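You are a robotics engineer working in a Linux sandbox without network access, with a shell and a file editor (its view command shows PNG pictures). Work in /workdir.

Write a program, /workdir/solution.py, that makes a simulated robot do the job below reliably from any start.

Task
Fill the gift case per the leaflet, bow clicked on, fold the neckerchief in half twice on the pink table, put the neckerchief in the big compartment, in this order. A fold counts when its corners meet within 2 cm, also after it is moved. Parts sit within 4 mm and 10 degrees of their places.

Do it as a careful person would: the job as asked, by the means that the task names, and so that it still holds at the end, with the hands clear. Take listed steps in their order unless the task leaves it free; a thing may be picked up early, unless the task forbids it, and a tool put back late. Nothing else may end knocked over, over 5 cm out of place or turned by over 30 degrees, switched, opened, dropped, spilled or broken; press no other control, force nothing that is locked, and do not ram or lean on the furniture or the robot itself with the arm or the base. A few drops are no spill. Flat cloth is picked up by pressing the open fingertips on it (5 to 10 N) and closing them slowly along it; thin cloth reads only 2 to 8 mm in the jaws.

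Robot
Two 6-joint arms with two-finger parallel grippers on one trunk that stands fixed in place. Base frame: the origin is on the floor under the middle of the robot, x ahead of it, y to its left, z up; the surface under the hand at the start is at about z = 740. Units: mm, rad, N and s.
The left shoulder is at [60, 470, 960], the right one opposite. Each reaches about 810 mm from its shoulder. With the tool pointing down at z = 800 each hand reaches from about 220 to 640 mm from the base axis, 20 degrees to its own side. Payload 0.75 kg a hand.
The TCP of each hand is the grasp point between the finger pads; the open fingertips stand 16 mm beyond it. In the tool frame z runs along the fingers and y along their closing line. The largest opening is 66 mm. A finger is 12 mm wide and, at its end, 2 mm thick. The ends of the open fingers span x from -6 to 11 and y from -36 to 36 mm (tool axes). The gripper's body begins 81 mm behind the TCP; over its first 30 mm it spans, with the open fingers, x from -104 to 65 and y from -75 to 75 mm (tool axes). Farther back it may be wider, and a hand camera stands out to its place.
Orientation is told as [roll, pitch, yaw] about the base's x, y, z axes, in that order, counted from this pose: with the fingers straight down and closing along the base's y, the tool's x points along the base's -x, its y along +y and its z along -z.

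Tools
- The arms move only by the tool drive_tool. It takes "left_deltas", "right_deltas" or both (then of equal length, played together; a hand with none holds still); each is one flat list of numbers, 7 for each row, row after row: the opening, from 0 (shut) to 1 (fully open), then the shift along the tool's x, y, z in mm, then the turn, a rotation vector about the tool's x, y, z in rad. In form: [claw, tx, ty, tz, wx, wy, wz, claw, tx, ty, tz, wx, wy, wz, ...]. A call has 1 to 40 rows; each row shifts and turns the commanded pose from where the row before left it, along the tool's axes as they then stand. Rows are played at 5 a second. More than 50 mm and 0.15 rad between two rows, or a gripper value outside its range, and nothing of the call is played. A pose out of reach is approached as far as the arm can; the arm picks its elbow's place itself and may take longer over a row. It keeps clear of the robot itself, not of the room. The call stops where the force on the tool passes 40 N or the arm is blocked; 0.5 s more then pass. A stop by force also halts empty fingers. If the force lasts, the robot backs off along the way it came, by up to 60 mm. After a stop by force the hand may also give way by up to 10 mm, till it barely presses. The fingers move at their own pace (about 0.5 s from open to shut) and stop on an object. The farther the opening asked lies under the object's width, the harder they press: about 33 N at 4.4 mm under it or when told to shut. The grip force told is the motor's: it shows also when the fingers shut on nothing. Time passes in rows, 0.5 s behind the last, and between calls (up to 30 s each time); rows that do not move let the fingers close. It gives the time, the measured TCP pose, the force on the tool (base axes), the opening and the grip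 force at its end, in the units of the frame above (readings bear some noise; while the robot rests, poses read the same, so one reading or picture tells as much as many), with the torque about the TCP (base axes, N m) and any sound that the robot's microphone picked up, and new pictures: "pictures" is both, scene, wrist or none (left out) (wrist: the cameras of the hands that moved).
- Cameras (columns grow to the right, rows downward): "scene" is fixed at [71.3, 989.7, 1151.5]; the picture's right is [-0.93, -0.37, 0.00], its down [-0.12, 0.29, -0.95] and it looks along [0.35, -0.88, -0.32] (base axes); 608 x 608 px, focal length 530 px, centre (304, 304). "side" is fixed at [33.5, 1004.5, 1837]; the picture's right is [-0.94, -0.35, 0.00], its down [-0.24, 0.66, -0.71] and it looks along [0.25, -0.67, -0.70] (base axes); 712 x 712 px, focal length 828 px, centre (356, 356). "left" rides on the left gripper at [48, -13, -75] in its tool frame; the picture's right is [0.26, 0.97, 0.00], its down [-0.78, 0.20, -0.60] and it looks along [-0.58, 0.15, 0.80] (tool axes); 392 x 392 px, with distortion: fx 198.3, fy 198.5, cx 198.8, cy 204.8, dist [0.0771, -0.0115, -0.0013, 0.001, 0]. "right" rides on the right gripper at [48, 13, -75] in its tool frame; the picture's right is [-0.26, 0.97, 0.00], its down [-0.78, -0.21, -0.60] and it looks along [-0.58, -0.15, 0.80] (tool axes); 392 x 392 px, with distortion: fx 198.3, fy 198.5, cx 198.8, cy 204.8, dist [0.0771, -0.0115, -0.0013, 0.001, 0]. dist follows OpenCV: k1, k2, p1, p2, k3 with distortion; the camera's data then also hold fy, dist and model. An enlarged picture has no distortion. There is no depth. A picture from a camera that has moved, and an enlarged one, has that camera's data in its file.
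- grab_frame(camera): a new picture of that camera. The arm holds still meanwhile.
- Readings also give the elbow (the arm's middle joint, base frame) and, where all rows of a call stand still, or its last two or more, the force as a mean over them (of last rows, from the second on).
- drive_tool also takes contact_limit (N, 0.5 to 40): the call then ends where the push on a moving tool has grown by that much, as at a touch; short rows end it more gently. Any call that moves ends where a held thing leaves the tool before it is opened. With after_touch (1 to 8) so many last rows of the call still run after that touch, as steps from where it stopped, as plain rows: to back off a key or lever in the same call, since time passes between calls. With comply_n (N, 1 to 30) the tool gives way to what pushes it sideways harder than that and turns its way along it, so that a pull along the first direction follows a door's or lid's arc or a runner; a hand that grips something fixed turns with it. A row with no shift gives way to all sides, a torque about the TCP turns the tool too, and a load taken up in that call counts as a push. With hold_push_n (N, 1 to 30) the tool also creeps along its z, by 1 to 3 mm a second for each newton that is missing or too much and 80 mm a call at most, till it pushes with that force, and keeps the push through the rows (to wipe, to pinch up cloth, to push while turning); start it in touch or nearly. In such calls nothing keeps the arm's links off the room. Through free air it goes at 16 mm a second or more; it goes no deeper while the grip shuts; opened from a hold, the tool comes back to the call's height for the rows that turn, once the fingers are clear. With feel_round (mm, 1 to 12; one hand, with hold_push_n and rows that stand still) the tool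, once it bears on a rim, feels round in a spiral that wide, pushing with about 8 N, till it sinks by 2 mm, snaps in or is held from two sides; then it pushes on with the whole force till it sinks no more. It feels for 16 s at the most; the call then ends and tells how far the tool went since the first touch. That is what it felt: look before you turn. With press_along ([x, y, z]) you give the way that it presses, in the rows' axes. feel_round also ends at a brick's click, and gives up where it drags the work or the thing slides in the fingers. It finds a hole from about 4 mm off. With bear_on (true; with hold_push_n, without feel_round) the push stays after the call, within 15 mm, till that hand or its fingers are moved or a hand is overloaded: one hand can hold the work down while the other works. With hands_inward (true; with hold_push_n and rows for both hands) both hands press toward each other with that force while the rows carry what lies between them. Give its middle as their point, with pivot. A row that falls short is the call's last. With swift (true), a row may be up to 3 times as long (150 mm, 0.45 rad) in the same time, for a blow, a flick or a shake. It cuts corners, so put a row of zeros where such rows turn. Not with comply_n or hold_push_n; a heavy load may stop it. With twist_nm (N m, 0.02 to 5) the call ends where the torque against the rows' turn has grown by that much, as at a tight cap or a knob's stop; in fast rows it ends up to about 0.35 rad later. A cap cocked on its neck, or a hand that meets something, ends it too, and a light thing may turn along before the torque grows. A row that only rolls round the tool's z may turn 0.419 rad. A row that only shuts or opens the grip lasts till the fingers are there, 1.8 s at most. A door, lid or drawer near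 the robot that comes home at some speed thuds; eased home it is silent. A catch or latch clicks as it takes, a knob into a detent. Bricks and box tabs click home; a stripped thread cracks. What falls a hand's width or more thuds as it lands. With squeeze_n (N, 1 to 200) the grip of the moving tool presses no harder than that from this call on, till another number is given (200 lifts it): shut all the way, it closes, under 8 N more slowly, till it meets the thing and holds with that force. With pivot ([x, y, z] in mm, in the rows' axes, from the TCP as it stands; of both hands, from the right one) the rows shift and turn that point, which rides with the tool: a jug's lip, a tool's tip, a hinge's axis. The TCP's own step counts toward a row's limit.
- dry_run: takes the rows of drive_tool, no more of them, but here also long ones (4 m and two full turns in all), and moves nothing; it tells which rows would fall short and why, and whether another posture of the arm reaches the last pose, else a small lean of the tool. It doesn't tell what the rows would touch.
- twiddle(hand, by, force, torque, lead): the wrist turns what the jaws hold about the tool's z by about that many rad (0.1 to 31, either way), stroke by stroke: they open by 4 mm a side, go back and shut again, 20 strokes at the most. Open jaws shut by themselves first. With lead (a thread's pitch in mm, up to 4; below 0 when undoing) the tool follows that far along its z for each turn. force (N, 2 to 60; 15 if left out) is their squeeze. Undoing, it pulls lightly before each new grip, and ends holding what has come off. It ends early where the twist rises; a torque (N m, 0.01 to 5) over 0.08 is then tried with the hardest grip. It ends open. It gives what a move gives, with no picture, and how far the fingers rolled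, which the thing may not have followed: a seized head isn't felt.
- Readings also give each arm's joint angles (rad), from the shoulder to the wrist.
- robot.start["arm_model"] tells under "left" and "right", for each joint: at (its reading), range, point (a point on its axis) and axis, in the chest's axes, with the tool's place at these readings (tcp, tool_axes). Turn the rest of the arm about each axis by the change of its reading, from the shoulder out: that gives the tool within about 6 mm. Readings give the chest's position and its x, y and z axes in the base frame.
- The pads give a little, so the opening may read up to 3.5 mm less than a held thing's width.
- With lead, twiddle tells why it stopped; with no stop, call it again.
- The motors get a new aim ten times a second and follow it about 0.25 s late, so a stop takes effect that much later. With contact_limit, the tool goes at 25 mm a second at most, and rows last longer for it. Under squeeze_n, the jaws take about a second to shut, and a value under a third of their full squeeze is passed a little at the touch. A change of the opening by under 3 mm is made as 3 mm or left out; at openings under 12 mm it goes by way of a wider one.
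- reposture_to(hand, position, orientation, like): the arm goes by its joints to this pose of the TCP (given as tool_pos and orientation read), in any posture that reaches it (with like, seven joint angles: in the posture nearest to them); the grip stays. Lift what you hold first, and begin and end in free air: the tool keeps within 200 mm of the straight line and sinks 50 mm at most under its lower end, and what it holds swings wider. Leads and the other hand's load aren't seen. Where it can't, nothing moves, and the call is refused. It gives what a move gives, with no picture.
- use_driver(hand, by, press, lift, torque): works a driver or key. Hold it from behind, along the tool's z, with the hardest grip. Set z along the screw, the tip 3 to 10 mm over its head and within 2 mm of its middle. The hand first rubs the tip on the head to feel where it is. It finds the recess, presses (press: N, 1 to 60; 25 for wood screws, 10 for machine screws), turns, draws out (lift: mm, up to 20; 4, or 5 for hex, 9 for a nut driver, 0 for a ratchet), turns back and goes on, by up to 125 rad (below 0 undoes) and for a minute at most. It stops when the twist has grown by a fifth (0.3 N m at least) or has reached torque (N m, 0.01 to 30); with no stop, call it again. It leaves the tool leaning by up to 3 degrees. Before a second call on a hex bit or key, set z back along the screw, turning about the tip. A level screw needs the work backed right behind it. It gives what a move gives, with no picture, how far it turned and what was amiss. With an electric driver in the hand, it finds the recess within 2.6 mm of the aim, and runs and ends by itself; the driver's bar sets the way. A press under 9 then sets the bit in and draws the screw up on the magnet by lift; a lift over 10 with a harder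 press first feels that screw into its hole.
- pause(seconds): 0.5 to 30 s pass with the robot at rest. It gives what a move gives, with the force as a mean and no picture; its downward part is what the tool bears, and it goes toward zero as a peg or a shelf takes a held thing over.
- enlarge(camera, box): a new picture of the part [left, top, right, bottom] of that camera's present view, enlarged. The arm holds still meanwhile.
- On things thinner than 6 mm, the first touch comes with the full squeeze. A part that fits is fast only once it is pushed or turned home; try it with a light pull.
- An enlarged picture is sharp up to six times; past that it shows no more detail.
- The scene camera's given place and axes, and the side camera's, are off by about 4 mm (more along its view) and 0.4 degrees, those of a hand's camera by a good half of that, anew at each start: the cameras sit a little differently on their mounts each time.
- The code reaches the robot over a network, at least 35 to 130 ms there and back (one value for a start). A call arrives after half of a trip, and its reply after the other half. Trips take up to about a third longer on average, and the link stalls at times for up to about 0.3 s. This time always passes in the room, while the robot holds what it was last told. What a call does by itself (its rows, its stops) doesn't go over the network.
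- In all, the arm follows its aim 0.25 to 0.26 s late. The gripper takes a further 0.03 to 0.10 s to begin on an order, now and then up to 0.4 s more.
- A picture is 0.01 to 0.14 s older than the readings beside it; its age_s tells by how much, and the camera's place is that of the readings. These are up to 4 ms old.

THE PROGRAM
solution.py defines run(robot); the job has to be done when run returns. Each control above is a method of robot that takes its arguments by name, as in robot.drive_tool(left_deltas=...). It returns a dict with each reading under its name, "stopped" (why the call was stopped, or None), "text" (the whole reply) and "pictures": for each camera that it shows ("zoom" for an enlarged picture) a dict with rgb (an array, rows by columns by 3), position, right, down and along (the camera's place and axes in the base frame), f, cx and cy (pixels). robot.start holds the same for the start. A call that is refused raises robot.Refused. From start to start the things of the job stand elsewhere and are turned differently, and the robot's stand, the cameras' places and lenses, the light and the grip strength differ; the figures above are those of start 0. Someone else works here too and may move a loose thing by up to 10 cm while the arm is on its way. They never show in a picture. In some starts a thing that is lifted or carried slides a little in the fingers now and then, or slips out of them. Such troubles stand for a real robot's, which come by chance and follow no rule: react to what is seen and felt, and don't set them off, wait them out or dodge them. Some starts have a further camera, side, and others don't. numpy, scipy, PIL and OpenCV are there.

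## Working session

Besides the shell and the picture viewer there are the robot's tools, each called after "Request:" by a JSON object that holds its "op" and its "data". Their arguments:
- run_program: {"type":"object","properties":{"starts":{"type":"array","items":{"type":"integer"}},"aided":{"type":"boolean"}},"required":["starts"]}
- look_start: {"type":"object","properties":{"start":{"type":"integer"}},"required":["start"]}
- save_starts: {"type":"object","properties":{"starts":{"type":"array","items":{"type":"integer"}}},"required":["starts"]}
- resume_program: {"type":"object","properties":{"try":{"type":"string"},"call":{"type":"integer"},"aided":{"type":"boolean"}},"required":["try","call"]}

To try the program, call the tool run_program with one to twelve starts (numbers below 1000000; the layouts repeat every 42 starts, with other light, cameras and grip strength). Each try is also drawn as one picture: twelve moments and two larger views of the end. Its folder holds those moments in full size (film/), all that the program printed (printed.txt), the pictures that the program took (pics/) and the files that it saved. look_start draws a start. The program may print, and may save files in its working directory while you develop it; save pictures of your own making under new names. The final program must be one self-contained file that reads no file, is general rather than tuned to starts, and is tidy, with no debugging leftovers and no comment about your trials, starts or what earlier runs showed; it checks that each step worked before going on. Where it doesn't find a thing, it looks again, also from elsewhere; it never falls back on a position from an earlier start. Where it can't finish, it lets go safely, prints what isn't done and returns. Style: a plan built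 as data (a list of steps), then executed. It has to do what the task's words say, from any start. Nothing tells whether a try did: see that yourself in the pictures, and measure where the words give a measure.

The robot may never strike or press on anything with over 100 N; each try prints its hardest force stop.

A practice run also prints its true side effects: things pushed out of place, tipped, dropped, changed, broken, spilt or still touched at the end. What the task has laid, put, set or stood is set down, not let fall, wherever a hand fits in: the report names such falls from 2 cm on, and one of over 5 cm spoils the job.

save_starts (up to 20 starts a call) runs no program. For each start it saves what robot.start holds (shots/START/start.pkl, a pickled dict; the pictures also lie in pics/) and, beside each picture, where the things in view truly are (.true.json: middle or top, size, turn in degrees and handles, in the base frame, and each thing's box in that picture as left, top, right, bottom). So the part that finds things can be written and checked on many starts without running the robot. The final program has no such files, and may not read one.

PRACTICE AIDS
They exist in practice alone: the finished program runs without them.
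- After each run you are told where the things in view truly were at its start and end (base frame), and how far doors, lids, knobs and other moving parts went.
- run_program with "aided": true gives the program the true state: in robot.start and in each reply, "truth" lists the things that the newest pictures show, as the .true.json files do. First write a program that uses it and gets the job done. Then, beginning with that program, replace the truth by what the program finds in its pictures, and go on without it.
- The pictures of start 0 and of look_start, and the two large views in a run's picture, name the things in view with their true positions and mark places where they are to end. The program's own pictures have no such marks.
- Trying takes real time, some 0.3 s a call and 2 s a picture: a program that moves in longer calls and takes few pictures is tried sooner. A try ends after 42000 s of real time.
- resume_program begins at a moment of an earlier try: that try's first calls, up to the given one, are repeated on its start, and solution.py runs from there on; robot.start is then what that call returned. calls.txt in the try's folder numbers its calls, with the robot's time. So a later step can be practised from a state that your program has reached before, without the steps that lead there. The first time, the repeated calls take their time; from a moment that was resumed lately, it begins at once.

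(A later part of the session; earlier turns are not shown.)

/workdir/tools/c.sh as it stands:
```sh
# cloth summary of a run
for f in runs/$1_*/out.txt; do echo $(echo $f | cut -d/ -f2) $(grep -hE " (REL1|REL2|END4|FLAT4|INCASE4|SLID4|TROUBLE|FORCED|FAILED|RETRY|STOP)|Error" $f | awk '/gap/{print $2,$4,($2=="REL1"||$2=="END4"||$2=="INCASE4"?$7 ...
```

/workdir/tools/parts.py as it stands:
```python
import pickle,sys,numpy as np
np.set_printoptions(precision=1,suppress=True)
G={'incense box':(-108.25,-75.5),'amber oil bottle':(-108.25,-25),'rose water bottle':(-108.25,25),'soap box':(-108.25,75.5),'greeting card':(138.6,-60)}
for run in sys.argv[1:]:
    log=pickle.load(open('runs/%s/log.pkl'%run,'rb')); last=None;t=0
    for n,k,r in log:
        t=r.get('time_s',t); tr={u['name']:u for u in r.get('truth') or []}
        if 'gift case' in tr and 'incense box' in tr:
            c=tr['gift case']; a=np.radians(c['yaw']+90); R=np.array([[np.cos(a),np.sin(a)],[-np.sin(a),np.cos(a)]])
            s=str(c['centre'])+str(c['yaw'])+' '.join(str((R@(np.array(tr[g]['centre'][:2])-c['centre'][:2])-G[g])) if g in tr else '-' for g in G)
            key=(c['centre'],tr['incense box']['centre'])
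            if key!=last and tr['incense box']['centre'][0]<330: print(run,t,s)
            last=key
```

```bash
cd /workdir && cp -r src tmp/src_159; cat tools/boot.py; cat tools/reg2.py; python3 tools/boot.py 150; for r in 150 151 152 153 154; do sh tools/c.sh $r | sed -E 's/(STOP|TROUBLE|RETRY|CARRY)[^;]*;//g' | cut -c1-200; done
```

```text
import sys; sys.path.insert(0,'tools')
import numpy as np, itertools
from flap import data
R=[r for r in data(int(sys.argv[1])) if len(r['INCASE4']) and abs(r['END4']).max()<35 and len(r['FLAT4']) and (int(r['d'][5:8])>152 or len(r['UPl2']) and r['UPl2'][0,0]>-14)]
X=np.array([[r[k]+np.outer([0,1,1],[*((-28,-8)-r['land']),0]) for k in ('END4','FLAT4','INCASE4')] for r in R],float)
print(len(X)); rng=np.random.default_rng(0)
F=X.reshape(len(X),-1); m=F.mean(0); C=np.cov(F.T); h=0.45
S=(m+np.sqrt(1-h*h)*(F[rng.integers(len(F),size=20000)]-m)+h*rng.multivariate_normal(0*m,C,20000)).reshape(-1,3,3,3)
def gaps(S,pairs):
    c=np.concatenate([S,0*S[:,:,:1]],2); return np.max([np.linalg.norm(c[:,:,i]-c[:,:,j],axis=-1) for i,j in pairs],0)
for name,pairs in (('all',list(itertools.combinations(range(4),2))),('side',[(0,1),(1,2),(2,3),(3,0)])):
    print(name)
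    for y in (-11,-9,-7,-5):
        out=[]
        for x in range(-33,-21,2):
            g=gaps(S+np.outer([0,1,1],[x+28,y+8,0]),pairs)
            out.append('%d: %4.1f/%4.1f'%(x,100*(g[:,2]>20).mean(),100*((g[:,2]>20)|(g[:,:2].min(1)>20)).mean()))
        print(y,'  '.join(out))
np.set_printoptions(precision=2,suppress=True,linewidth=200)
I=X[:,2].reshape(len(X),-1); print(I.mean(0),I.std(0)); print(np.corrcoef(I[:,[0,1,3,4,6,7]].T))
for i,j in itertools.combinations(range(4),2):
    g=gaps(S+np.outer([0,1,1],[-2,0,0]),[(i,j)])[:,2]; print(i,j,(g>20).mean().round(3),g.mean().round(1))
import sys; sys.path.insert(0,'tools')
import numpy as np, itertools
from flap import data
np.set_printoptions(precision=1,suppress=True,linewidth=200)
R=[r for r in data(int(sys.argv[1])) if len(r['INCASE4']) and abs(r['END4']).max()<35]
def gap(a):
    c=np.r_[a,[[0,0,0]]]; return max(np.linalg.norm(c[i]-c[j]) for i,j in itertools.combinations(range(4),2))
print(len(R))
for r in R:
    s=lambda k:str(r[k].tolist()).replace(' ','').replace('],[',' ').strip('[]')
    print('%-8s'%r['d'][5:].replace('_start','/'),'U',s('UPr2'),'| L',s('LAND2'),'| E',s('END4'),'| I',s('INCASE4'),'| %d %d'%(gap(r['END4']),gap(r['INCASE4'])))
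for a,b in (('LAND2','REL2'),('REL2','END4'),('END4','FLAT4'),('FLAT4','INCASE4')):
    d=np.array([r[b]-r[a] for r in R]); print(a,b,d.mean(0).ravel(),d.std(0).ravel())
for k in ('LAND2','REL2','END4','FLAT4','INCASE4'):
    d=np.array([r[k] for r in R]); print(k,d.mean(0).ravel(),d.std(0).ravel())
26
all
-11 -33:  8.2/15.3  -31:  6.3/10.5  -29:  5.8/ 8.3  -27:  6.2/ 8.0  -25:  7.8/ 9.7  -23: 10.7/13.2
-9 -33:  8.3/13.7  -31:  6.9/ 9.9  -29:  6.6/ 8.3  -27:  7.3/ 8.5  -25:  8.9/10.4  -23: 11.4/13.5
-7 -33: 11.0/15.3  -31:  9.6/12.0  -29:  9.1/10.7  -27:  9.8/11.1  -25: 11.3/12.9  -23: 13.6/15.8
-5 -33: 15.0/19.0  -31: 13.6/16.2  -29: 13.0/15.0  -27: 13.4/15.4  -25: 14.7/17.0  -23: 17.3/20.3
side
-11 -33:  6.3/11.6  -31:  5.4/ 8.6  -29:  5.3/ 7.4  -27:  5.8/ 7.4  -25:  7.2/ 9.0  -23:  9.8/12.0
-9 -33:  6.1/10.3  -31:  5.8/ 8.2  -29:  6.0/ 7.3  -27:  6.8/ 7.7  -25:  8.4/ 9.4  -23: 10.8/12.3
-7 -33:  7.2/11.2  -31:  7.2/ 9.3  -29:  7.6/ 8.7  -27:  8.6/ 9.5  -25: 10.3/11.1  -23: 12.6/13.6
-5 -33:  9.6/14.3  -31:  9.7/12.2  -29: 10.0/11.4  -27: 10.9/11.9  -25: 12.7/13.7  -23: 15.4/16.6
[1.46 0.12 2.31 3.31 3.35 3.73 0.92 0.58 6.58] [2.99 5.76 2.46 5.09 6.6  2.73 6.16 5.34 3.4 ]
[[ 1.    0.05  0.11 -0.18  0.19  0.16]
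 [ 0.05  1.   -0.13  0.25  0.08  0.27]
 [ 0.11 -0.13  1.    0.21  0.47  0.16]
 [-0.18  0.25  0.21  1.    0.34  0.47]
 [ 0.19  0.08  0.47  0.34  1.    0.54]
 [ 0.16  0.27  0.16  0.47  0.54  1.  ]]
0 1 0.036 9.3
0 2 0.008 10.3
0 3 0.0 6.7
1 2 0.01 9.3
1 3 0.024 9.2
2 3 0.024 10.3
150_start0 REL1 8 [[-1,-3,6],[2,6,5]] REL2 14 END4 8 [[3,1,2],[0,-2,3],[0,-2,8]] FLAT4 12 INCASE4 12 [[1,-2,1],[-3,-6,2],[0,-4,11]] 0.21
150_start132   REL1 9 [[-2,-6,7],[1,4,0]] REL2 19 END4 18 [[-3,0,1],[7,15,2],[2,0,7]] FLAT4 17 INCASE4 23 [[-1,-1,0],[15,15,3],[12,0,6]] 0.20
150_start143  REL1 9 [[-2,-3,8],[-1,4,7]] REL2 21 END4 15 [[8,12,5],[2,5,1],[8,3,4]] FLAT4 16 INCASE4 13 [[7,7,4],[2,5,6],[10,5,6]] 0.20
150_start144  REL1 15 [[9,-8,9],[1,6,4]] REL2 23 END4 13 [[-6,-11,0],[-6,-3,3],[-4,-7,4]] FLAT4 13 INCASE4 14 [[-1,-13,0],[0,-4,5],[1,-9,11]] 0.20
150_start149 REL1 11 [[4,-8,6],[2,7,3]] REL2 19 END4 18 [[-4,-5,0],[8,0,12],[0,2,8]] FLAT4 17 INCASE4 18 [[-4,-7,0],[9,-5,12],[5,0,8]] 0.20
150_start150 REL1 7 [[-5,-4,3],[2,6,4]] REL2 15 END4 12 [[-1,9,3],[-2,-1,0],[-8,1,7]] FLAT4 12 INCASE4 8 [[-1,4,0],[1,-1,6],[-3,2,6]] 0.20
151_start132 REL1 9 [[-3,-5,7],[0,6,5]] REL2 14 END4 9 [[-2,1,4],[-8,3,3],[-5,-3,5]] FLAT4 9 INCASE4 10 [[-1,0,4],[-7,4,2],[0,-2,5]] 0.20
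151_start153         FAILED first fold;
151_start154 REL1 10 [[2,-5,1],[-1,7,7]] REL2 42 END4 16 [[2,2,3],[12,9,1],[10,9,9]] FLAT4 16 INCASE4 19 [[4,-1,1],[11,9,0],[11,9,12]] 0.18
151_start155       REL1 14 [[6,-11,5],[4,5,1]] REL2 22 END4 23 [[-7,-7,2],[12,5,1],[0,2,3]] FLAT4 22 INCASE4 22 [[-5,-10,0],[15,0,1],[5,-3,2]] 0.21
151_start157 REL1 12 [[-6,1,0],[-3,9,8]] REL2 18 END4 15 [[5,6,1],[1,14,2],[-8,2,6]] FLAT4 16 INCASE4 12 [[5,3,1],[2,10,2],[-2,-1,4]] 0.19
151_start35   REL1 9 [[-2,-8,5],[3,3,3]] REL2 17 END4 10 [[0,3,2],[8,2,1],[-1,3,5]] FLAT4 9 INCASE4 8 [[-2,0,2],[3,1,2],[3,6,1]] 0.20
152_start153 REL1 16 [[-3,-13,10],[3,4,1]] REL2 18 END4 19 [[-11,-4,3],[3,9,5],[-1,-2,7]] FLAT4 19 INCASE4 22 [[-9,-5,3],[9,8,5],[-2,-8,4]] 0.21
153_start104 REL1 11 [[2,-4,10],[4,9,0]] REL2 32 END4 21 [[-3,-3,5],[-2,9,7],[-18,0,10]] FLAT4 21 INCASE4 22 [[-2,-2,8],[-4,7,9],[-18,-3,12]] 0.21
153_start149 REL1 11 [[-2,-5,10],[3,7,5]] REL2 14 END4 7 [[5,-2,4],[5,1,5],[2,1,6]] FLAT4 7 INCASE4 7 [[3,-2,1],[5,1,1],[6,4,2]] 0.20
153_start153 REL1 9 [[4,-3,4],[4,8,1]] REL2 14 END4 11 [[1,-2,1],[0,2,1],[-10,1,2]] FLAT4 14 INCASE4 15 [[3,-3,0],[2,0,1],[-11,-7,2]] 0.20
153_start155 REL1 9 [[1,-4,2],[-3,6,6]] REL2 10 END4 17 [[-2,-2,0],[-3,5,2],[-14,-5,9]] FLAT4 18 INCASE4 10 [[-2,-4,0],[-1,5,2],[-7,-3,5]] 0.21
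153_start25 REL1 13 [[0,-1,13],[6,9,2]] REL2 19 END4 14 [[8,7,5],[1,-4,1],[-4,3,5]] FLAT4 14 INCASE4 13 [[8,1,2],[2,-10,2],[-3,-3,5]] 0.20
153_start63 REL1 9 [[-7,-3,1],[-4,6,6]] REL2 15 END4 15 [[2,9,0],[3,-6,2],[-5,-1,5]] FLAT4 16 INCASE4 12 [[2,6,0],[3,-5,5],[0,0,6]] 0.20
154_*grep: runs/154_*/out.txt: No such file or directory
```

```bash
cd /workdir && ls && cat src/sz_plan.py && cat tmp/full.py && cat tools/b.sh tools/f.sh && wc -l src/*
```

```text
exp
pics
runs
shots
solution.py
src
start0
tmp
tools


# ---------------------------------------------------------------------------------------------
# The plan
# ---------------------------------------------------------------------------------------------

def in_case(x, y, height, yaw=0.0):
    return frame((x, y, FLOOR + height), (0, 0, yaw))


CELL_X = -108.25
ONE_END_FIRST = [(0, 2.5, 40, 0.06), (0, 2.5, 29, 0.06), (0, -0.8, 27, 0.06), (0, -0.8, 21, 0.015), (0, 0, 20, 0)]
ALONG_DIVIDER = [(-3, 0, 41), (-3, 0, 35), (1.4, 0, 33.5), (1.4, 0, 26), (0, 0, 21)]
INTO_CELL = [(0, 0, 42), (0, 0, 10)]
INTO_CLIP = [(0, 0, 16), (0, 0, 5)]
ONTO_PIN = [(0, 0, 11), (0, 0, 2)]
PLAN = [
    ("look round", survey, ()),
    ("draw the case near", draw_case_near, ()),
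    ("long divider", fit_part, (LONG, Place(in_case(-79, 0, 19, QUARTER), ONE_END_FIRST, (1.5, 0.8)))),
    *[("short divider", fit_part, (SHORT, Place(in_case(CELL_X, y, 19), ALONG_DIVIDER, (0, 1.3))))
      for y in (50, 0, -50)],
    ("incense box", fit_part, (INCENSE, Place(in_case(CELL_X, -75.5, 39), INTO_CELL))),
    ("soap box", fit_part, (SOAP, Place(in_case(CELL_X, 75.5, 39), INTO_CELL))),
    ("amber oil bottle", fit_part, (AMBER, Place(in_case(CELL_X, -25, 45), INTO_CELL))),
    ("rose water bottle", fit_part, (ROSE, Place(in_case(CELL_X, 25, 45), INTO_CELL))),
    ("greeting card", fit_part, (GREETING, Place(in_case(PIN_X, CLIP_Y, 53, QUARTER), INTO_CLIP, (1.5, 0)))),
    ("bow", fit_part, (RIBBON, Place(in_case(PIN_X, 0, 42), ONTO_PIN, (1.5, 1.5), clicks=True))),
    ("make room to fold", make_room_to_fold, ()),
    ("first fold", fold_cloth, (Fold(1, 34, {"left": 23, "right": 17}, (-9, -1)),)),
    ("swing the neckerchief round", swing_round, ()),
    ("second fold", fold_cloth, (Fold(2, 38, {"left": 21, "right": 26}, (-28, -8)),)),
    ("case back in its place", put_case_back, ()),
    ("neckerchief into the big compartment", stow_cloth, ()),
    ("neckerchief clear of the walls", centre_cloth, ()),
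]
TRIES = 8


def carry_out(world, name, action, arguments):
    """Repeats a step till its own checks pass; tells whether they did."""
    for _ in range(TRIES):
        try:
            let_go(world)
            action(world, *arguments)
            return True
        except (Trouble, world.robot.Refused) as trouble:
            print(f"{name}: {trouble}")
            note("TROUBLE", trouble)  # DEV
    return False


def clear_hands(world):
    for arm in world.arms.values():
        park(world, arm)


def run(robot):
    world = World(robot)
    undone = list(itertools.dropwhile(lambda step: carry_out(world, *step), PLAN))
    carry_out(world, "take the hands clear", clear_hands, ())
    print("Not done: " + ", ".join(name for name, _, _ in undone) if undone else "All done.")
def main(robot):
    DEV.update(draw=False, checkpoints=True, shots=False)
    all_steps(robot)
# build dev solution with a main from stdin
rm -rf tmp/var; mkdir tmp/var; cat src/s*.py src/dev.py > solution.py; cat >> solution.py; echo 'run = devrun(main)' >> solution.py; python3 -c "exec(open('solution.py').read())"
# final build
cat src/s*.py | grep -v '# DEV$' > solution.py; python3 -c "exec(open('solution.py').read())"; python3 -m pyflakes solution.py 2>/dev/null; grep -n -E "note\(|DEV|checkpoint" solution.py; wc solution.py
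   224 src/dev.py
   126 src/s1_geometry.py
   155 src/s2_shapes.py
   125 src/s3_belief.py
   325 src/s4_vision.py
   153 src/s5_arm.py
   130 src/s6_world.py
   105 src/s7_routes.py
   180 src/s8_parts.py
   336 src/s9_assembly.py
   110 src/sa_sight.py
   208 src/sb_cloth.py
   221 src/sc_folding.py
    83 src/sd_case.py
    62 src/sz_plan.py
  2543 total
```

```bash
cd /workdir && sed -i 's/(-28, -8))/(-28, -10))/' src/sz_plan.py && grep -n "second fold" src/sz_plan.py && sh tools/b.sh < tmp/full.py && cat src/sd_case.py && cat tools/c.sh
```

```text
32:    ("second fold", fold_cloth, (Fold(2, 38, {"left": 21, "right": 26}, (-28, -10)),)),


# ---------------------------------------------------------------------------------------------
# Moving the case
# ---------------------------------------------------------------------------------------------

def lead_case(world, grasps, poses):
    """Grips the case's walls with one hand or both, takes it through the poses and measures where it has ended."""
    case = world.case
    for arm, grasp in grasps.items():
        arm.grip = 24
        travel(world, arm, raised(case.pose() @ grasp, 45))
        sight_landmarks(world, arm, world.pictures(arm, around(case, 20)))
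        arm.settle(raised(case.pose() @ grasp, 20), 2.0)
        arm.move(case.pose() @ grasp)
    for arm in grasps:
        arm.set_grip(0, squeeze_n=30)
        if abs(arm.tool.opening - 7) > 4:
            raise Trouble("the fingers missed the wall")
    start = case.pose()
    holds = {arm: inv(start) @ arm.pose() for arm in grasps}
    for pose in poses:
        carry({arm: pose @ hold for arm, hold in holds.items()}, 4)
        [note("led", (arm.pose() - pose @ hold)[:3, 3], turn_of(arm.pose() @ inv(pose @ hold)) * 57, arm.force, arm.tool.opening) for arm, hold in holds.items()]  # DEV
    case.anchor = poses[-1] @ inv(start) @ case.anchor
    for arm in grasps:
        withdraw(arm, 18, poses[-1][2, 3] + 82)
    if not world.track(case, world.pictures(arm, around(case, 20)), on_table(4, 0.03)):
        raise Trouble("the case is not where it was set down")
    note("PULLED", poses[-1][:3, 3], case.pose()[:3, 3], np.degrees(heading(case.pose()[:, 0])))  # DEV


def pull_case(world, arm, handle, length):
    """Pulls the case outwards by a point of its wall, as far as there is room; tells whether there was any."""
    case, room = world.case.pose(), Room(world, arm, [world.case], alone=True)
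    hull, grasp = surface_points(CASE, 15) + 10 * UP, hand_at(handle + 22 * UP, -arm.sign * QUARTER * (not handle[1]))
    pulls = [unit(handle) * part for part in np.arange(18, length, 6)]
    pulls = list(itertools.takewhile(lambda pull: room.gap(apply(case, hull + pull)) > 7, pulls))
    if not pulls or not arm.reaches(case @ grasp) or room.gap(apply(case @ grasp, finger_points(24))) < 4:
        return False
    make_way(world, arm)
    lead_case(world, {arm: grasp}, [case @ frame(pulls[-1])])
    return True


def draw_case_near(world):
    """While the clip is at the very end of the arm's reach, pulls the case nearer by a corner or by its near wall."""
    card = next(part for part in world.parts if part.kind is GREETING)
    arm = nearer_arm(world, card.pose())
    for _ in range(6):
        case = world.case.pose()
        excess = min(norm((apply(case, (PIN_X, CLIP_Y, 0)) - arm.tool.mount.pose()[:3, 3])[:2]) - 655, 31)
        if not (pull_case(world, arm, np.array([-112, 103.5 * arm.sign, 0]), excess)
                or pull_case(world, arm, np.array([-138.5, 0, 0]), min(excess, case[0, 3] - 378))):
            return


def by_long_rack(world, aside, height=0):
    """The case, shifted sideways till its middle is so far to the left of the long rack's."""
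    for rack in world.racks:
        if rack.shape is LONG_RACK:
            return frame((world.case.pose()[0, 3], rack.pose()[1, 3] + aside, TABLE_Z + height))
    raise Trouble("the long rack is not to be seen")


def carry_case(world, goal):
    """Both hands carry the filled case, level and higher than the racks."""
    grasps = {arm: hand_at((-28, 103.5 * arm.sign, 21), 0) for arm in world.arms.values()}
    lead_case(world, grasps, [raised(pose, TABLE_Z + 32 - pose[2, 3]) for pose in (world.case.pose(), goal)] + [goal])


def make_room_to_fold(world):
    """If the left hand can't get past the case to the cloth, sets the case on the empty racks for a while."""
    if world.case.pose()[1, 3] < 15:
        carry_case(world, by_long_rack(world, 12, LEVELS[LONG_RACK]))


def put_case_back(world):
    """If the case stands on the racks, slides the folded cloth out of the way and sets the case on the table again."""
    if world.case.pose()[2, 3] > TABLE_Z + 10:
        home = by_long_rack(world, -150)
        slide(world, world.arms["right"], home @ frame((28, -235, 0), (0, 0, -QUARTER)))
        carry_case(world, home)
# cloth summary of a run
for f in runs/$1_*/out.txt; do echo $(echo $f | cut -d/ -f2) $(grep -hE " (REL1|REL2|END4|FLAT4|INCASE4|SLID4|TROUBLE|FORCED|FAILED|RETRY|STOP)|Error" $f | awk '/gap/{print $2,$4,($2=="REL1"||$2=="END4"||$2=="INCASE4"?$7:""),($2=="INCASE4"?$NF:"");next}{$1="";print substr($0,1,60)";"}' | tr '\n' ' '); done
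```

Request:
{"op": "run_program", "data": {"starts": [75,180,181,182,183,184], "aided": true}}

```text
start 75: the program ran to its end; ended at 958 s after 704 calls; force stops 0; side effects: none; picture: runs/160_start75/film.png
truly, at the start (base frame, mm): long divider middle [415.0, 102.0, 765.0], turned 0.0 degrees; short divider middle [285.0, 233.0, 765.0], turned -90.0 degrees; short divider middle [285.0, 197.0, 765.0], turned -90.0 degrees; short divider middle [285.0, 161.0, 765.0], turned -90.0 degrees; greeting card middle [285.0, 269.0, 767.0], turned 0.0 degrees; soap box middle [569.0, 161.0, 779.0], turned -180.0 degrees; rose water bottle middle [471.0, 224.0, 785.0], turned -135.0 degrees; amber oil bottle middle [628.0, 270.0, 785.0], turned -143.0 degrees; incense box middle [526.0, 416.0, 779.0], turned 60.0 degrees; red bow middle [425.0, 370.0, 752.0], turned -28.0 degrees; neckerchief middle [441.0, -384.0, 740.0], its own corners [[298.0, -190.0, 740.0], [247.0, -527.0, 740.0], [584.0, -578.0, 740.0], [635.0, -241.0, 740.0]], 100% lying open; pink table top [580.0, -170.0, 740.0], turned -90.0 degrees; big compartment top [447.0, -55.0, 746.0], turned -90.0 degrees; gift case middle [415.0, -55.0, 765.0], turned -90.0 degrees
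truly, at the end (base frame, mm): long divider middle [317.0, -48.0, 765.0], turned 90.0 degrees; short divider middle [288.0, -97.0, 765.0], turned 90.0 degrees; short divider middle [288.0, -47.0, 765.0], turned -90.0 degrees; short divider middle [287.0, 3.0, 765.0], turned -90.0 degrees; greeting card middle [534.0, -108.0, 799.0], turned 90.0 degrees; soap box middle [288.0, 27.0, 785.0], turned 90.0 degrees; rose water bottle middle [288.0, -23.0, 791.0], turned 177.0 degrees; amber oil bottle middle [287.0, -71.0, 791.0], turned 159.0 degrees; incense box middle [288.0, -124.0, 785.0], turned 1.0 degrees; red bow middle [534.0, -48.0, 788.0], turned 1.0 degrees; neckerchief middle [410.0, -55.0, 750.0], its own corners [[350.0, -117.0, 747.0], [339.0, -115.0, 747.0], [339.0, -115.0, 747.0], [341.0, -109.0, 746.0]], 20% lying open; pink table top [580.0, -170.0, 740.0], turned -90.0 degrees; big compartment top [427.0, -47.0, 746.0], turned -90.0 degrees; gift case middle [396.0, -47.0, 765.0], turned -90.0 degrees

start 180: the program ran to its end; ended at 1018 s after 794 calls; force stops 0; side effects: none; picture: runs/160_start180/film.png
truly, at the start (base frame, mm): long divider middle [415.0, 202.0, 765.0], turned 0.0 degrees; short divider middle [285.0, 333.0, 765.0], turned -90.0 degrees; short divider middle [285.0, 297.0, 765.0], turned -90.0 degrees; short divider middle [285.0, 261.0, 765.0], turned -90.0 degrees; greeting card middle [285.0, 369.0, 767.0], turned 0.0 degrees; soap box middle [592.0, 340.0, 779.0], turned 129.0 degrees; rose water bottle middle [537.0, 272.0, 785.0], turned -84.0 degrees; amber oil bottle middle [710.0, 227.0, 785.0], turned 23.0 degrees; incense box middle [259.0, 215.0, 779.0], turned 64.0 degrees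; red bow middle [439.0, 466.0, 752.0], turned 81.0 degrees; neckerchief middle [463.0, -318.0, 740.0], its own corners [[312.0, -131.0, 740.0], [276.0, -469.0, 740.0], [614.0, -505.0, 740.0], [650.0, -167.0, 740.0]], 100% lying open; pink table top [580.0, -70.0, 740.0], turned -90.0 degrees; big compartment top [447.0, 45.0, 746.0], turned -90.0 degrees; gift case middle [415.0, 45.0, 765.0], turned -90.0 degrees
truly, at the end (base frame, mm): long divider middle [313.0, 67.0, 765.0], turned -88.0 degrees; short divider middle [285.0, 17.0, 765.0], turned -88.0 degrees; short divider middle [285.0, 66.0, 765.0], turned -88.0 degrees; short divider middle [283.0, 116.0, 765.0], turned 92.0 degrees; greeting card middle [532.0, 13.0, 799.0], turned 92.0 degrees; soap box middle [283.0, 141.0, 785.0], turned 91.0 degrees; rose water bottle middle [282.0, 90.0, 791.0], turned -145.0 degrees; amber oil bottle middle [285.0, 40.0, 791.0], turned -64.0 degrees; incense box middle [287.0, -10.0, 785.0], turned 1.0 degrees; red bow middle [531.0, 73.0, 788.0], turned 47.0 degrees; neckerchief middle [419.0, 75.0, 750.0], its own corners [[378.0, 0.0, 752.0], [370.0, 8.0, 754.0], [361.0, 16.0, 748.0], [364.0, 8.0, 746.0]], 19% lying open; big compartment top [424.0, 70.0, 746.0], turned -88.0 degrees; gift case middle [392.0, 69.0, 765.0], turned -88.0 degrees

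start 181: the program ran to its end; ended at 822 s after 581 calls; force stops 0; side effects: none; picture: runs/160_start181/film.png
truly, at the start (base frame, mm): long divider middle [415.0, 402.0, 765.0], turned 0.0 degrees; short divider middle [285.0, 533.0, 765.0], turned -90.0 degrees; short divider middle [285.0, 497.0, 765.0], turned -90.0 degrees; short divider middle [285.0, 461.0, 765.0], turned -90.0 degrees; greeting card middle [285.0, 569.0, 767.0], turned 0.0 degrees; soap box middle [598.0, 546.0, 779.0], turned -62.0 degrees; rose water bottle middle [697.0, 503.0, 785.0], turned 34.0 degrees; amber oil bottle middle [260.0, 632.0, 785.0], turned 33.0 degrees; incense box middle [504.0, 476.0, 779.0], turned -95.0 degrees; red bow middle [374.0, 537.0, 752.0], turned -26.0 degrees; neckerchief middle [421.0, -114.0, 740.0], its own corners [[224.0, 24.0, 740.0], [283.0, -311.0, 740.0], [618.0, -252.0, 740.0], [559.0, 83.0, 740.0]], 100% lying open; pink table top [580.0, 130.0, 740.0], turned -90.0 degrees; big compartment top [447.0, 245.0, 746.0], turned -90.0 degrees; gift case middle [415.0, 245.0, 765.0], turned -90.0 degrees
truly, at the end (base frame, mm): long divider middle [335.0, 243.0, 765.0], turned -90.0 degrees; short divider middle [306.0, 193.0, 765.0], turned -89.0 degrees; short divider middle [306.0, 243.0, 765.0], turned -89.0 degrees; short divider middle [306.0, 293.0, 765.0], turned -89.0 degrees; greeting card middle [553.0, 184.0, 799.0], turned -89.0 degrees; soap box middle [305.0, 319.0, 785.0], turned -90.0 degrees; rose water bottle middle [307.0, 267.0, 791.0], turned -55.0 degrees; amber oil bottle middle [307.0, 217.0, 791.0], turned -74.0 degrees; incense box middle [308.0, 165.0, 785.0], turned -180.0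 degrees; red bow middle [553.0, 244.0, 788.0], turned -134.0 degrees; neckerchief middle [436.0, 231.0, 749.0], its own corners [[378.0, 162.0, 748.0], [384.0, 152.0, 748.0], [377.0, 158.0, 754.0], [385.0, 165.0, 746.0]], 20% lying open; big compartment top [446.0, 243.0, 746.0], turned -90.0 degrees; gift case middle [414.0, 243.0, 765.0], turned -90.0 degrees; gift case leaflet middle [780.0, 177.0, 873.0], turned -103.0 degrees; card clip middle [370.0, -910.0, 765.0], turned -90.0 degrees; price card middle [275.0, -950.0, 778.0], turned -90.0 degrees

start 182: the program ran to its end; ended at 893 s after 654 calls; force stops 0; side effects: none; picture: runs/160_start182/film.png
truly, at the start (base frame, mm): long divider middle [572.0, 318.0, 759.0], turned 133.0 degrees; short divider middle [285.0, 333.0, 765.0], turned -90.0 degrees; short divider middle [285.0, 297.0, 765.0], turned -90.0 degrees; short divider middle [285.0, 261.0, 765.0], turned -90.0 degrees; greeting card middle [285.0, 369.0, 767.0], turned 0.0 degrees; soap box middle [258.0, 213.0, 779.0], turned -171.0 degrees; rose water bottle middle [377.0, 393.0, 785.0], turned 156.0 degrees; amber oil bottle middle [630.0, 460.0, 785.0], turned -175.0 degrees; incense box middle [473.0, 514.0, 779.0], turned 95.0 degrees; red bow middle [447.0, 396.0, 752.0], turned 163.0 degrees; neckerchief middle [394.0, -317.0, 740.0], its own corners [[233.0, -138.0, 740.0], [215.0, -478.0, 740.0], [555.0, -496.0, 740.0], [573.0, -156.0, 740.0]], 100% lying open; pink table top [580.0, -70.0, 740.0], turned -90.0 degrees; big compartment top [447.0, 45.0, 746.0], turned -90.0 degrees; gift case middle [415.0, 45.0, 765.0], turned -90.0 degrees; gift case leaflet middle [769.0, 128.0, 873.0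], turned -89.0 degrees
truly, at the end (base frame, mm): long divider middle [317.0, 60.0, 765.0], turned 91.0 degrees; short divider middle [288.0, 10.0, 765.0], turned -89.0 degrees; short divider middle [288.0, 60.0, 765.0], turned -89.0 degrees; short divider middle [286.0, 110.0, 765.0], turned 91.0 degrees; greeting card middle [535.0, 4.0, 799.0], turned 91.0 degrees; soap box middle [287.0, 135.0, 785.0], turned -179.0 degrees; rose water bottle middle [288.0, 83.0, 791.0], turned 85.0 degrees; amber oil bottle middle [289.0, 34.0, 791.0], turned 116.0 degrees; incense box middle [288.0, -17.0, 785.0], turned -1.0 degrees; red bow middle [534.0, 63.0, 788.0], turned 136.0 degrees; neckerchief middle [417.0, 62.0, 750.0], its own corners [[363.0, -6.0, 746.0], [364.0, -13.0, 748.0], [363.0, -20.0, 747.0], [371.0, -13.0, 746.0]], 20% lying open; pink table top [580.0, -70.0, 740.0], turned -90.0 degrees; big compartment top [427.0, 62.0, 746.0], turned -89.0 degrees; gift case middle [395.0, 61.0, 765.0], turned -89.0 degrees

start 183: the program ran to its end; ended at 814 s after 577 calls; force stops 0; side effects: none; picture: runs/160_start183/film.png
truly, at the start (base frame, mm): long divider middle [415.0, 202.0, 765.0], turned 0.0 degrees; short divider middle [285.0, 333.0, 765.0], turned -90.0 degrees; short divider middle [285.0, 297.0, 765.0], turned -90.0 degrees; short divider middle [285.0, 261.0, 765.0], turned -90.0 degrees; greeting card middle [285.0, 369.0, 767.0], turned 0.0 degrees; soap box middle [363.0, 285.0, 779.0], turned -167.0 degrees; rose water bottle middle [553.0, 192.0, 785.0], turned -76.0 degrees; amber oil bottle middle [384.0, 429.0, 785.0], turned -11.0 degrees; incense box middle [482.0, 398.0, 779.0], turned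 25.0 degrees; red bow middle [695.0, 371.0, 752.0], turned -23.0 degrees; neckerchief middle [421.0, -315.0, 740.0], its own corners [[247.0, -149.0, 740.0], [255.0, -489.0, 740.0], [595.0, -481.0, 740.0], [587.0, -141.0, 740.0]], 100% lying open; pink table top [580.0, -70.0, 740.0], turned -90.0 degrees; big compartment top [447.0, 45.0, 746.0], turned -90.0 degrees; gift case middle [415.0, 45.0, 765.0], turned -90.0 degrees
truly, at the end (base frame, mm): long divider middle [316.0, 65.0, 765.0], turned -90.0 degrees; short divider middle [287.0, 15.0, 765.0], turned -90.0 degrees; short divider middle [286.0, 65.0, 765.0], turned -90.0 degrees; short divider middle [287.0, 115.0, 765.0], turned -90.0 degrees; greeting card middle [533.0, 6.0, 799.0], turned 90.0 degrees; soap box middle [286.0, 141.0, 785.0], turned 90.0 degrees; rose water bottle middle [287.0, 91.0, 791.0], turned -105.0 degrees; amber oil bottle middle [286.0, 39.0, 791.0], turned -86.0 degrees; incense box middle [287.0, -10.0, 785.0], turned -90.0 degrees; red bow middle [533.0, 65.0, 788.0], turned -45.0 degrees; neckerchief middle [420.0, 66.0, 750.0], its own corners [[368.0, -7.0, 746.0], [371.0, -9.0, 751.0], [360.0, -4.0, 757.0], [369.0, -8.0, 746.0]], 20% lying open; pink table top [580.0, -70.0, 740.0], turned -90.0 degrees; big compartment top [426.0, 65.0, 746.0], turned -90.0 degrees; gift case middle [395.0, 65.0, 765.0], turned -90.0 degrees

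start 184: the program ran to its end; ended at 791 s after 577 calls; force stops 0; side effects: none; picture: runs/160_start184/film.png
truly, at the start (base frame, mm): long divider middle [415.0, 202.0, 765.0], turned 0.0 degrees; short divider middle [285.0, 333.0, 765.0], turned -90.0 degrees; short divider middle [285.0, 297.0, 765.0], turned -90.0 degrees; short divider middle [285.0, 261.0, 765.0], turned -90.0 degrees; greeting card middle [285.0, 369.0, 767.0], turned 0.0 degrees; soap box middle [508.0, 410.0, 779.0], turned 126.0 degrees; rose water bottle middle [402.0, 344.0, 785.0], turned 85.0 degrees; amber oil bottle middle [355.0, 276.0, 785.0], turned -100.0 degrees; incense box middle [328.0, 470.0, 779.0], turned -150.0 degrees; red bow middle [488.0, 261.0, 752.0], turned -70.0 degrees; neckerchief middle [410.0, -336.0, 740.0], its own corners [[236.0, -170.0, 740.0], [244.0, -510.0, 740.0], [584.0, -502.0, 740.0], [576.0, -162.0, 740.0]], 100% lying open; pink table top [580.0, -70.0, 740.0], turned -90.0 degrees; big compartment top [447.0, 45.0, 746.0], turned -90.0 degrees; gift case middle [415.0, 45.0, 765.0], turned -90.0 degrees
truly, at the end (base frame, mm): long divider middle [319.0, 63.0, 765.0], turned -90.0 degrees; short divider middle [289.0, 12.0, 765.0], turned -90.0 degrees; short divider middle [290.0, 62.0, 765.0], turned -89.0 degrees; short divider middle [289.0, 112.0, 765.0], turned -90.0 degrees; greeting card middle [536.0, 4.0, 799.0], turned 90.0 degrees; soap box middle [289.0, 137.0, 785.0], turned 0.0 degrees; rose water bottle middle [289.0, 87.0, 791.0], turned 21.0 degrees; amber oil bottle middle [291.0, 37.0, 791.0], turned -144.0 degrees; incense box middle [291.0, -13.0, 785.0], turned 91.0 degrees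; red bow middle [536.0, 64.0, 788.0], turned -89.0 degrees; neckerchief middle [421.0, 59.0, 750.0], its own corners [[361.0, -14.0, 750.0], [370.0, -14.0, 749.0], [375.0, -27.0, 748.0], [370.0, -16.0, 746.0]], 20% lying open; big compartment top [429.0, 63.0, 746.0], turned -90.0 degrees; gift case middle [397.0, 63.0, 765.0], turned -90.0 degrees; gift case leaflet middle [771.0, 96.0, 873.0], turned -100.0 degrees
```

```bash
cd /workdir && sh tools/c.sh 160; grep -h PULLED runs/160_*/out.txt; python3 tools/parts.py 160; cat runs/160_*/printed.txt | tail -20
```

```text
160_start180 RETRY greeting card; RETRY greeting card; RETRY greeting card; RETRY greeting card; RETRY greeting card; TROUBLE it does not go in; RETRY greeting card; RETRY greeting card; RETRY greeting card; RETRY greeting card; RETRY greeting card; TROUBLE it does not go in; RETRY greeting card; REL1 20 [[-6,4,8],[5,16,10]] REL2 30 END4 28 [[8,14,7],[0,8,9],[-14,-3,1]] FLAT4 31 INCASE4 24 [[8,14,6],[0,6,8],[-8,-3,2]] 0.19
160_start181 RETRY short divider; RETRY short divider; REL1 15 [[-1,-2,15],[0,7,1]] REL2 17 END4 14 [[4,-2,3],[10,3,2],[2,-6,8]] FLAT4 14 INCASE4 13 [[3,-7,2],[13,-1,2],[7,-8,8]] 0.20
160_start182 RETRY long divider; STOP ['stopped in row 6 (left hand): the held thing left th; TROUBLE the arm was stopped; TROUBLE it does not sit right; REL1 16 [[7,-14,5],[1,7,0]] REL2 25 END4 9 [[-8,-4,1],[-1,-4,1],[-1,-6,4]] FLAT4 9 INCASE4 14 [[-7,-8,0],[0,-7,2],[7,-8,1]] 0.20
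160_start183 RETRY red bow; REL1 7 [[2,-6,2],[1,7,0]] REL2 18 END4 16 [[-1,1,1],[0,6,5],[-7,-7,12]] FLAT4 19 INCASE4 15 [[-1,-1,0],[1,2,5],[-4,-9,11]] 0.20
160_start184 REL1 17 [[-2,-6,16],[0,8,1]] REL2 18 END4 16 [[-1,-7,6],[-1,3,3],[9,4,3]] FLAT4 14 INCASE4 19 [[-2,-9,4],[-2,0,3],[11,5,2]] 0.20
160_start75 RETRY greeting card; RETRY greeting card; RETRY greeting card; TROUBLE it is not where it was; REL1 11 [[-6,0,9],[3,7,3]] REL2 18 END4 16 [[9,13,2],[8,2,2],[4,-2,4]] FLAT4 16 INCASE4 12 [[8,9,1],[6,-2,1],[6,-2,1]] 0.20
78 PULLED [396.   59.7 740. ] [398.8  59.4 740. ] 0.05
84 PULLED [397.2  63.  740. ] [399.2  62.3 740. ] 0.33
83 PULLED [400.3  63.9 740. ] [401.9  64.3 740. ] 0.23
79 PULLED [391.7  65.9 740. ] [395.3  65.2 740. ] -0.02
79 PULLED [391.4 -33.7 740. ] [393.7 -35.1 740. ] 0.05
579 PULLED [393.7 115.1 758. ] [393.1 113.5 758. ] 0.18
903 PULLED [393.1 -46.8 740. ] [394.  -46.1 740. ] 0.01Traceback (most recent call last):
  File "/workdir/tools/parts.py", line 5, in <module>
    log=pickle.load(open('runs/%s/log.pkl'%run,'rb')); last=None;t=0
                    ~~~~^^^^^^^^^^^^^^^^^^^^^^^^^^^^
FileNotFoundError: [Errno 2] No such file or directory: 'runs/160/log.pkl'
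```

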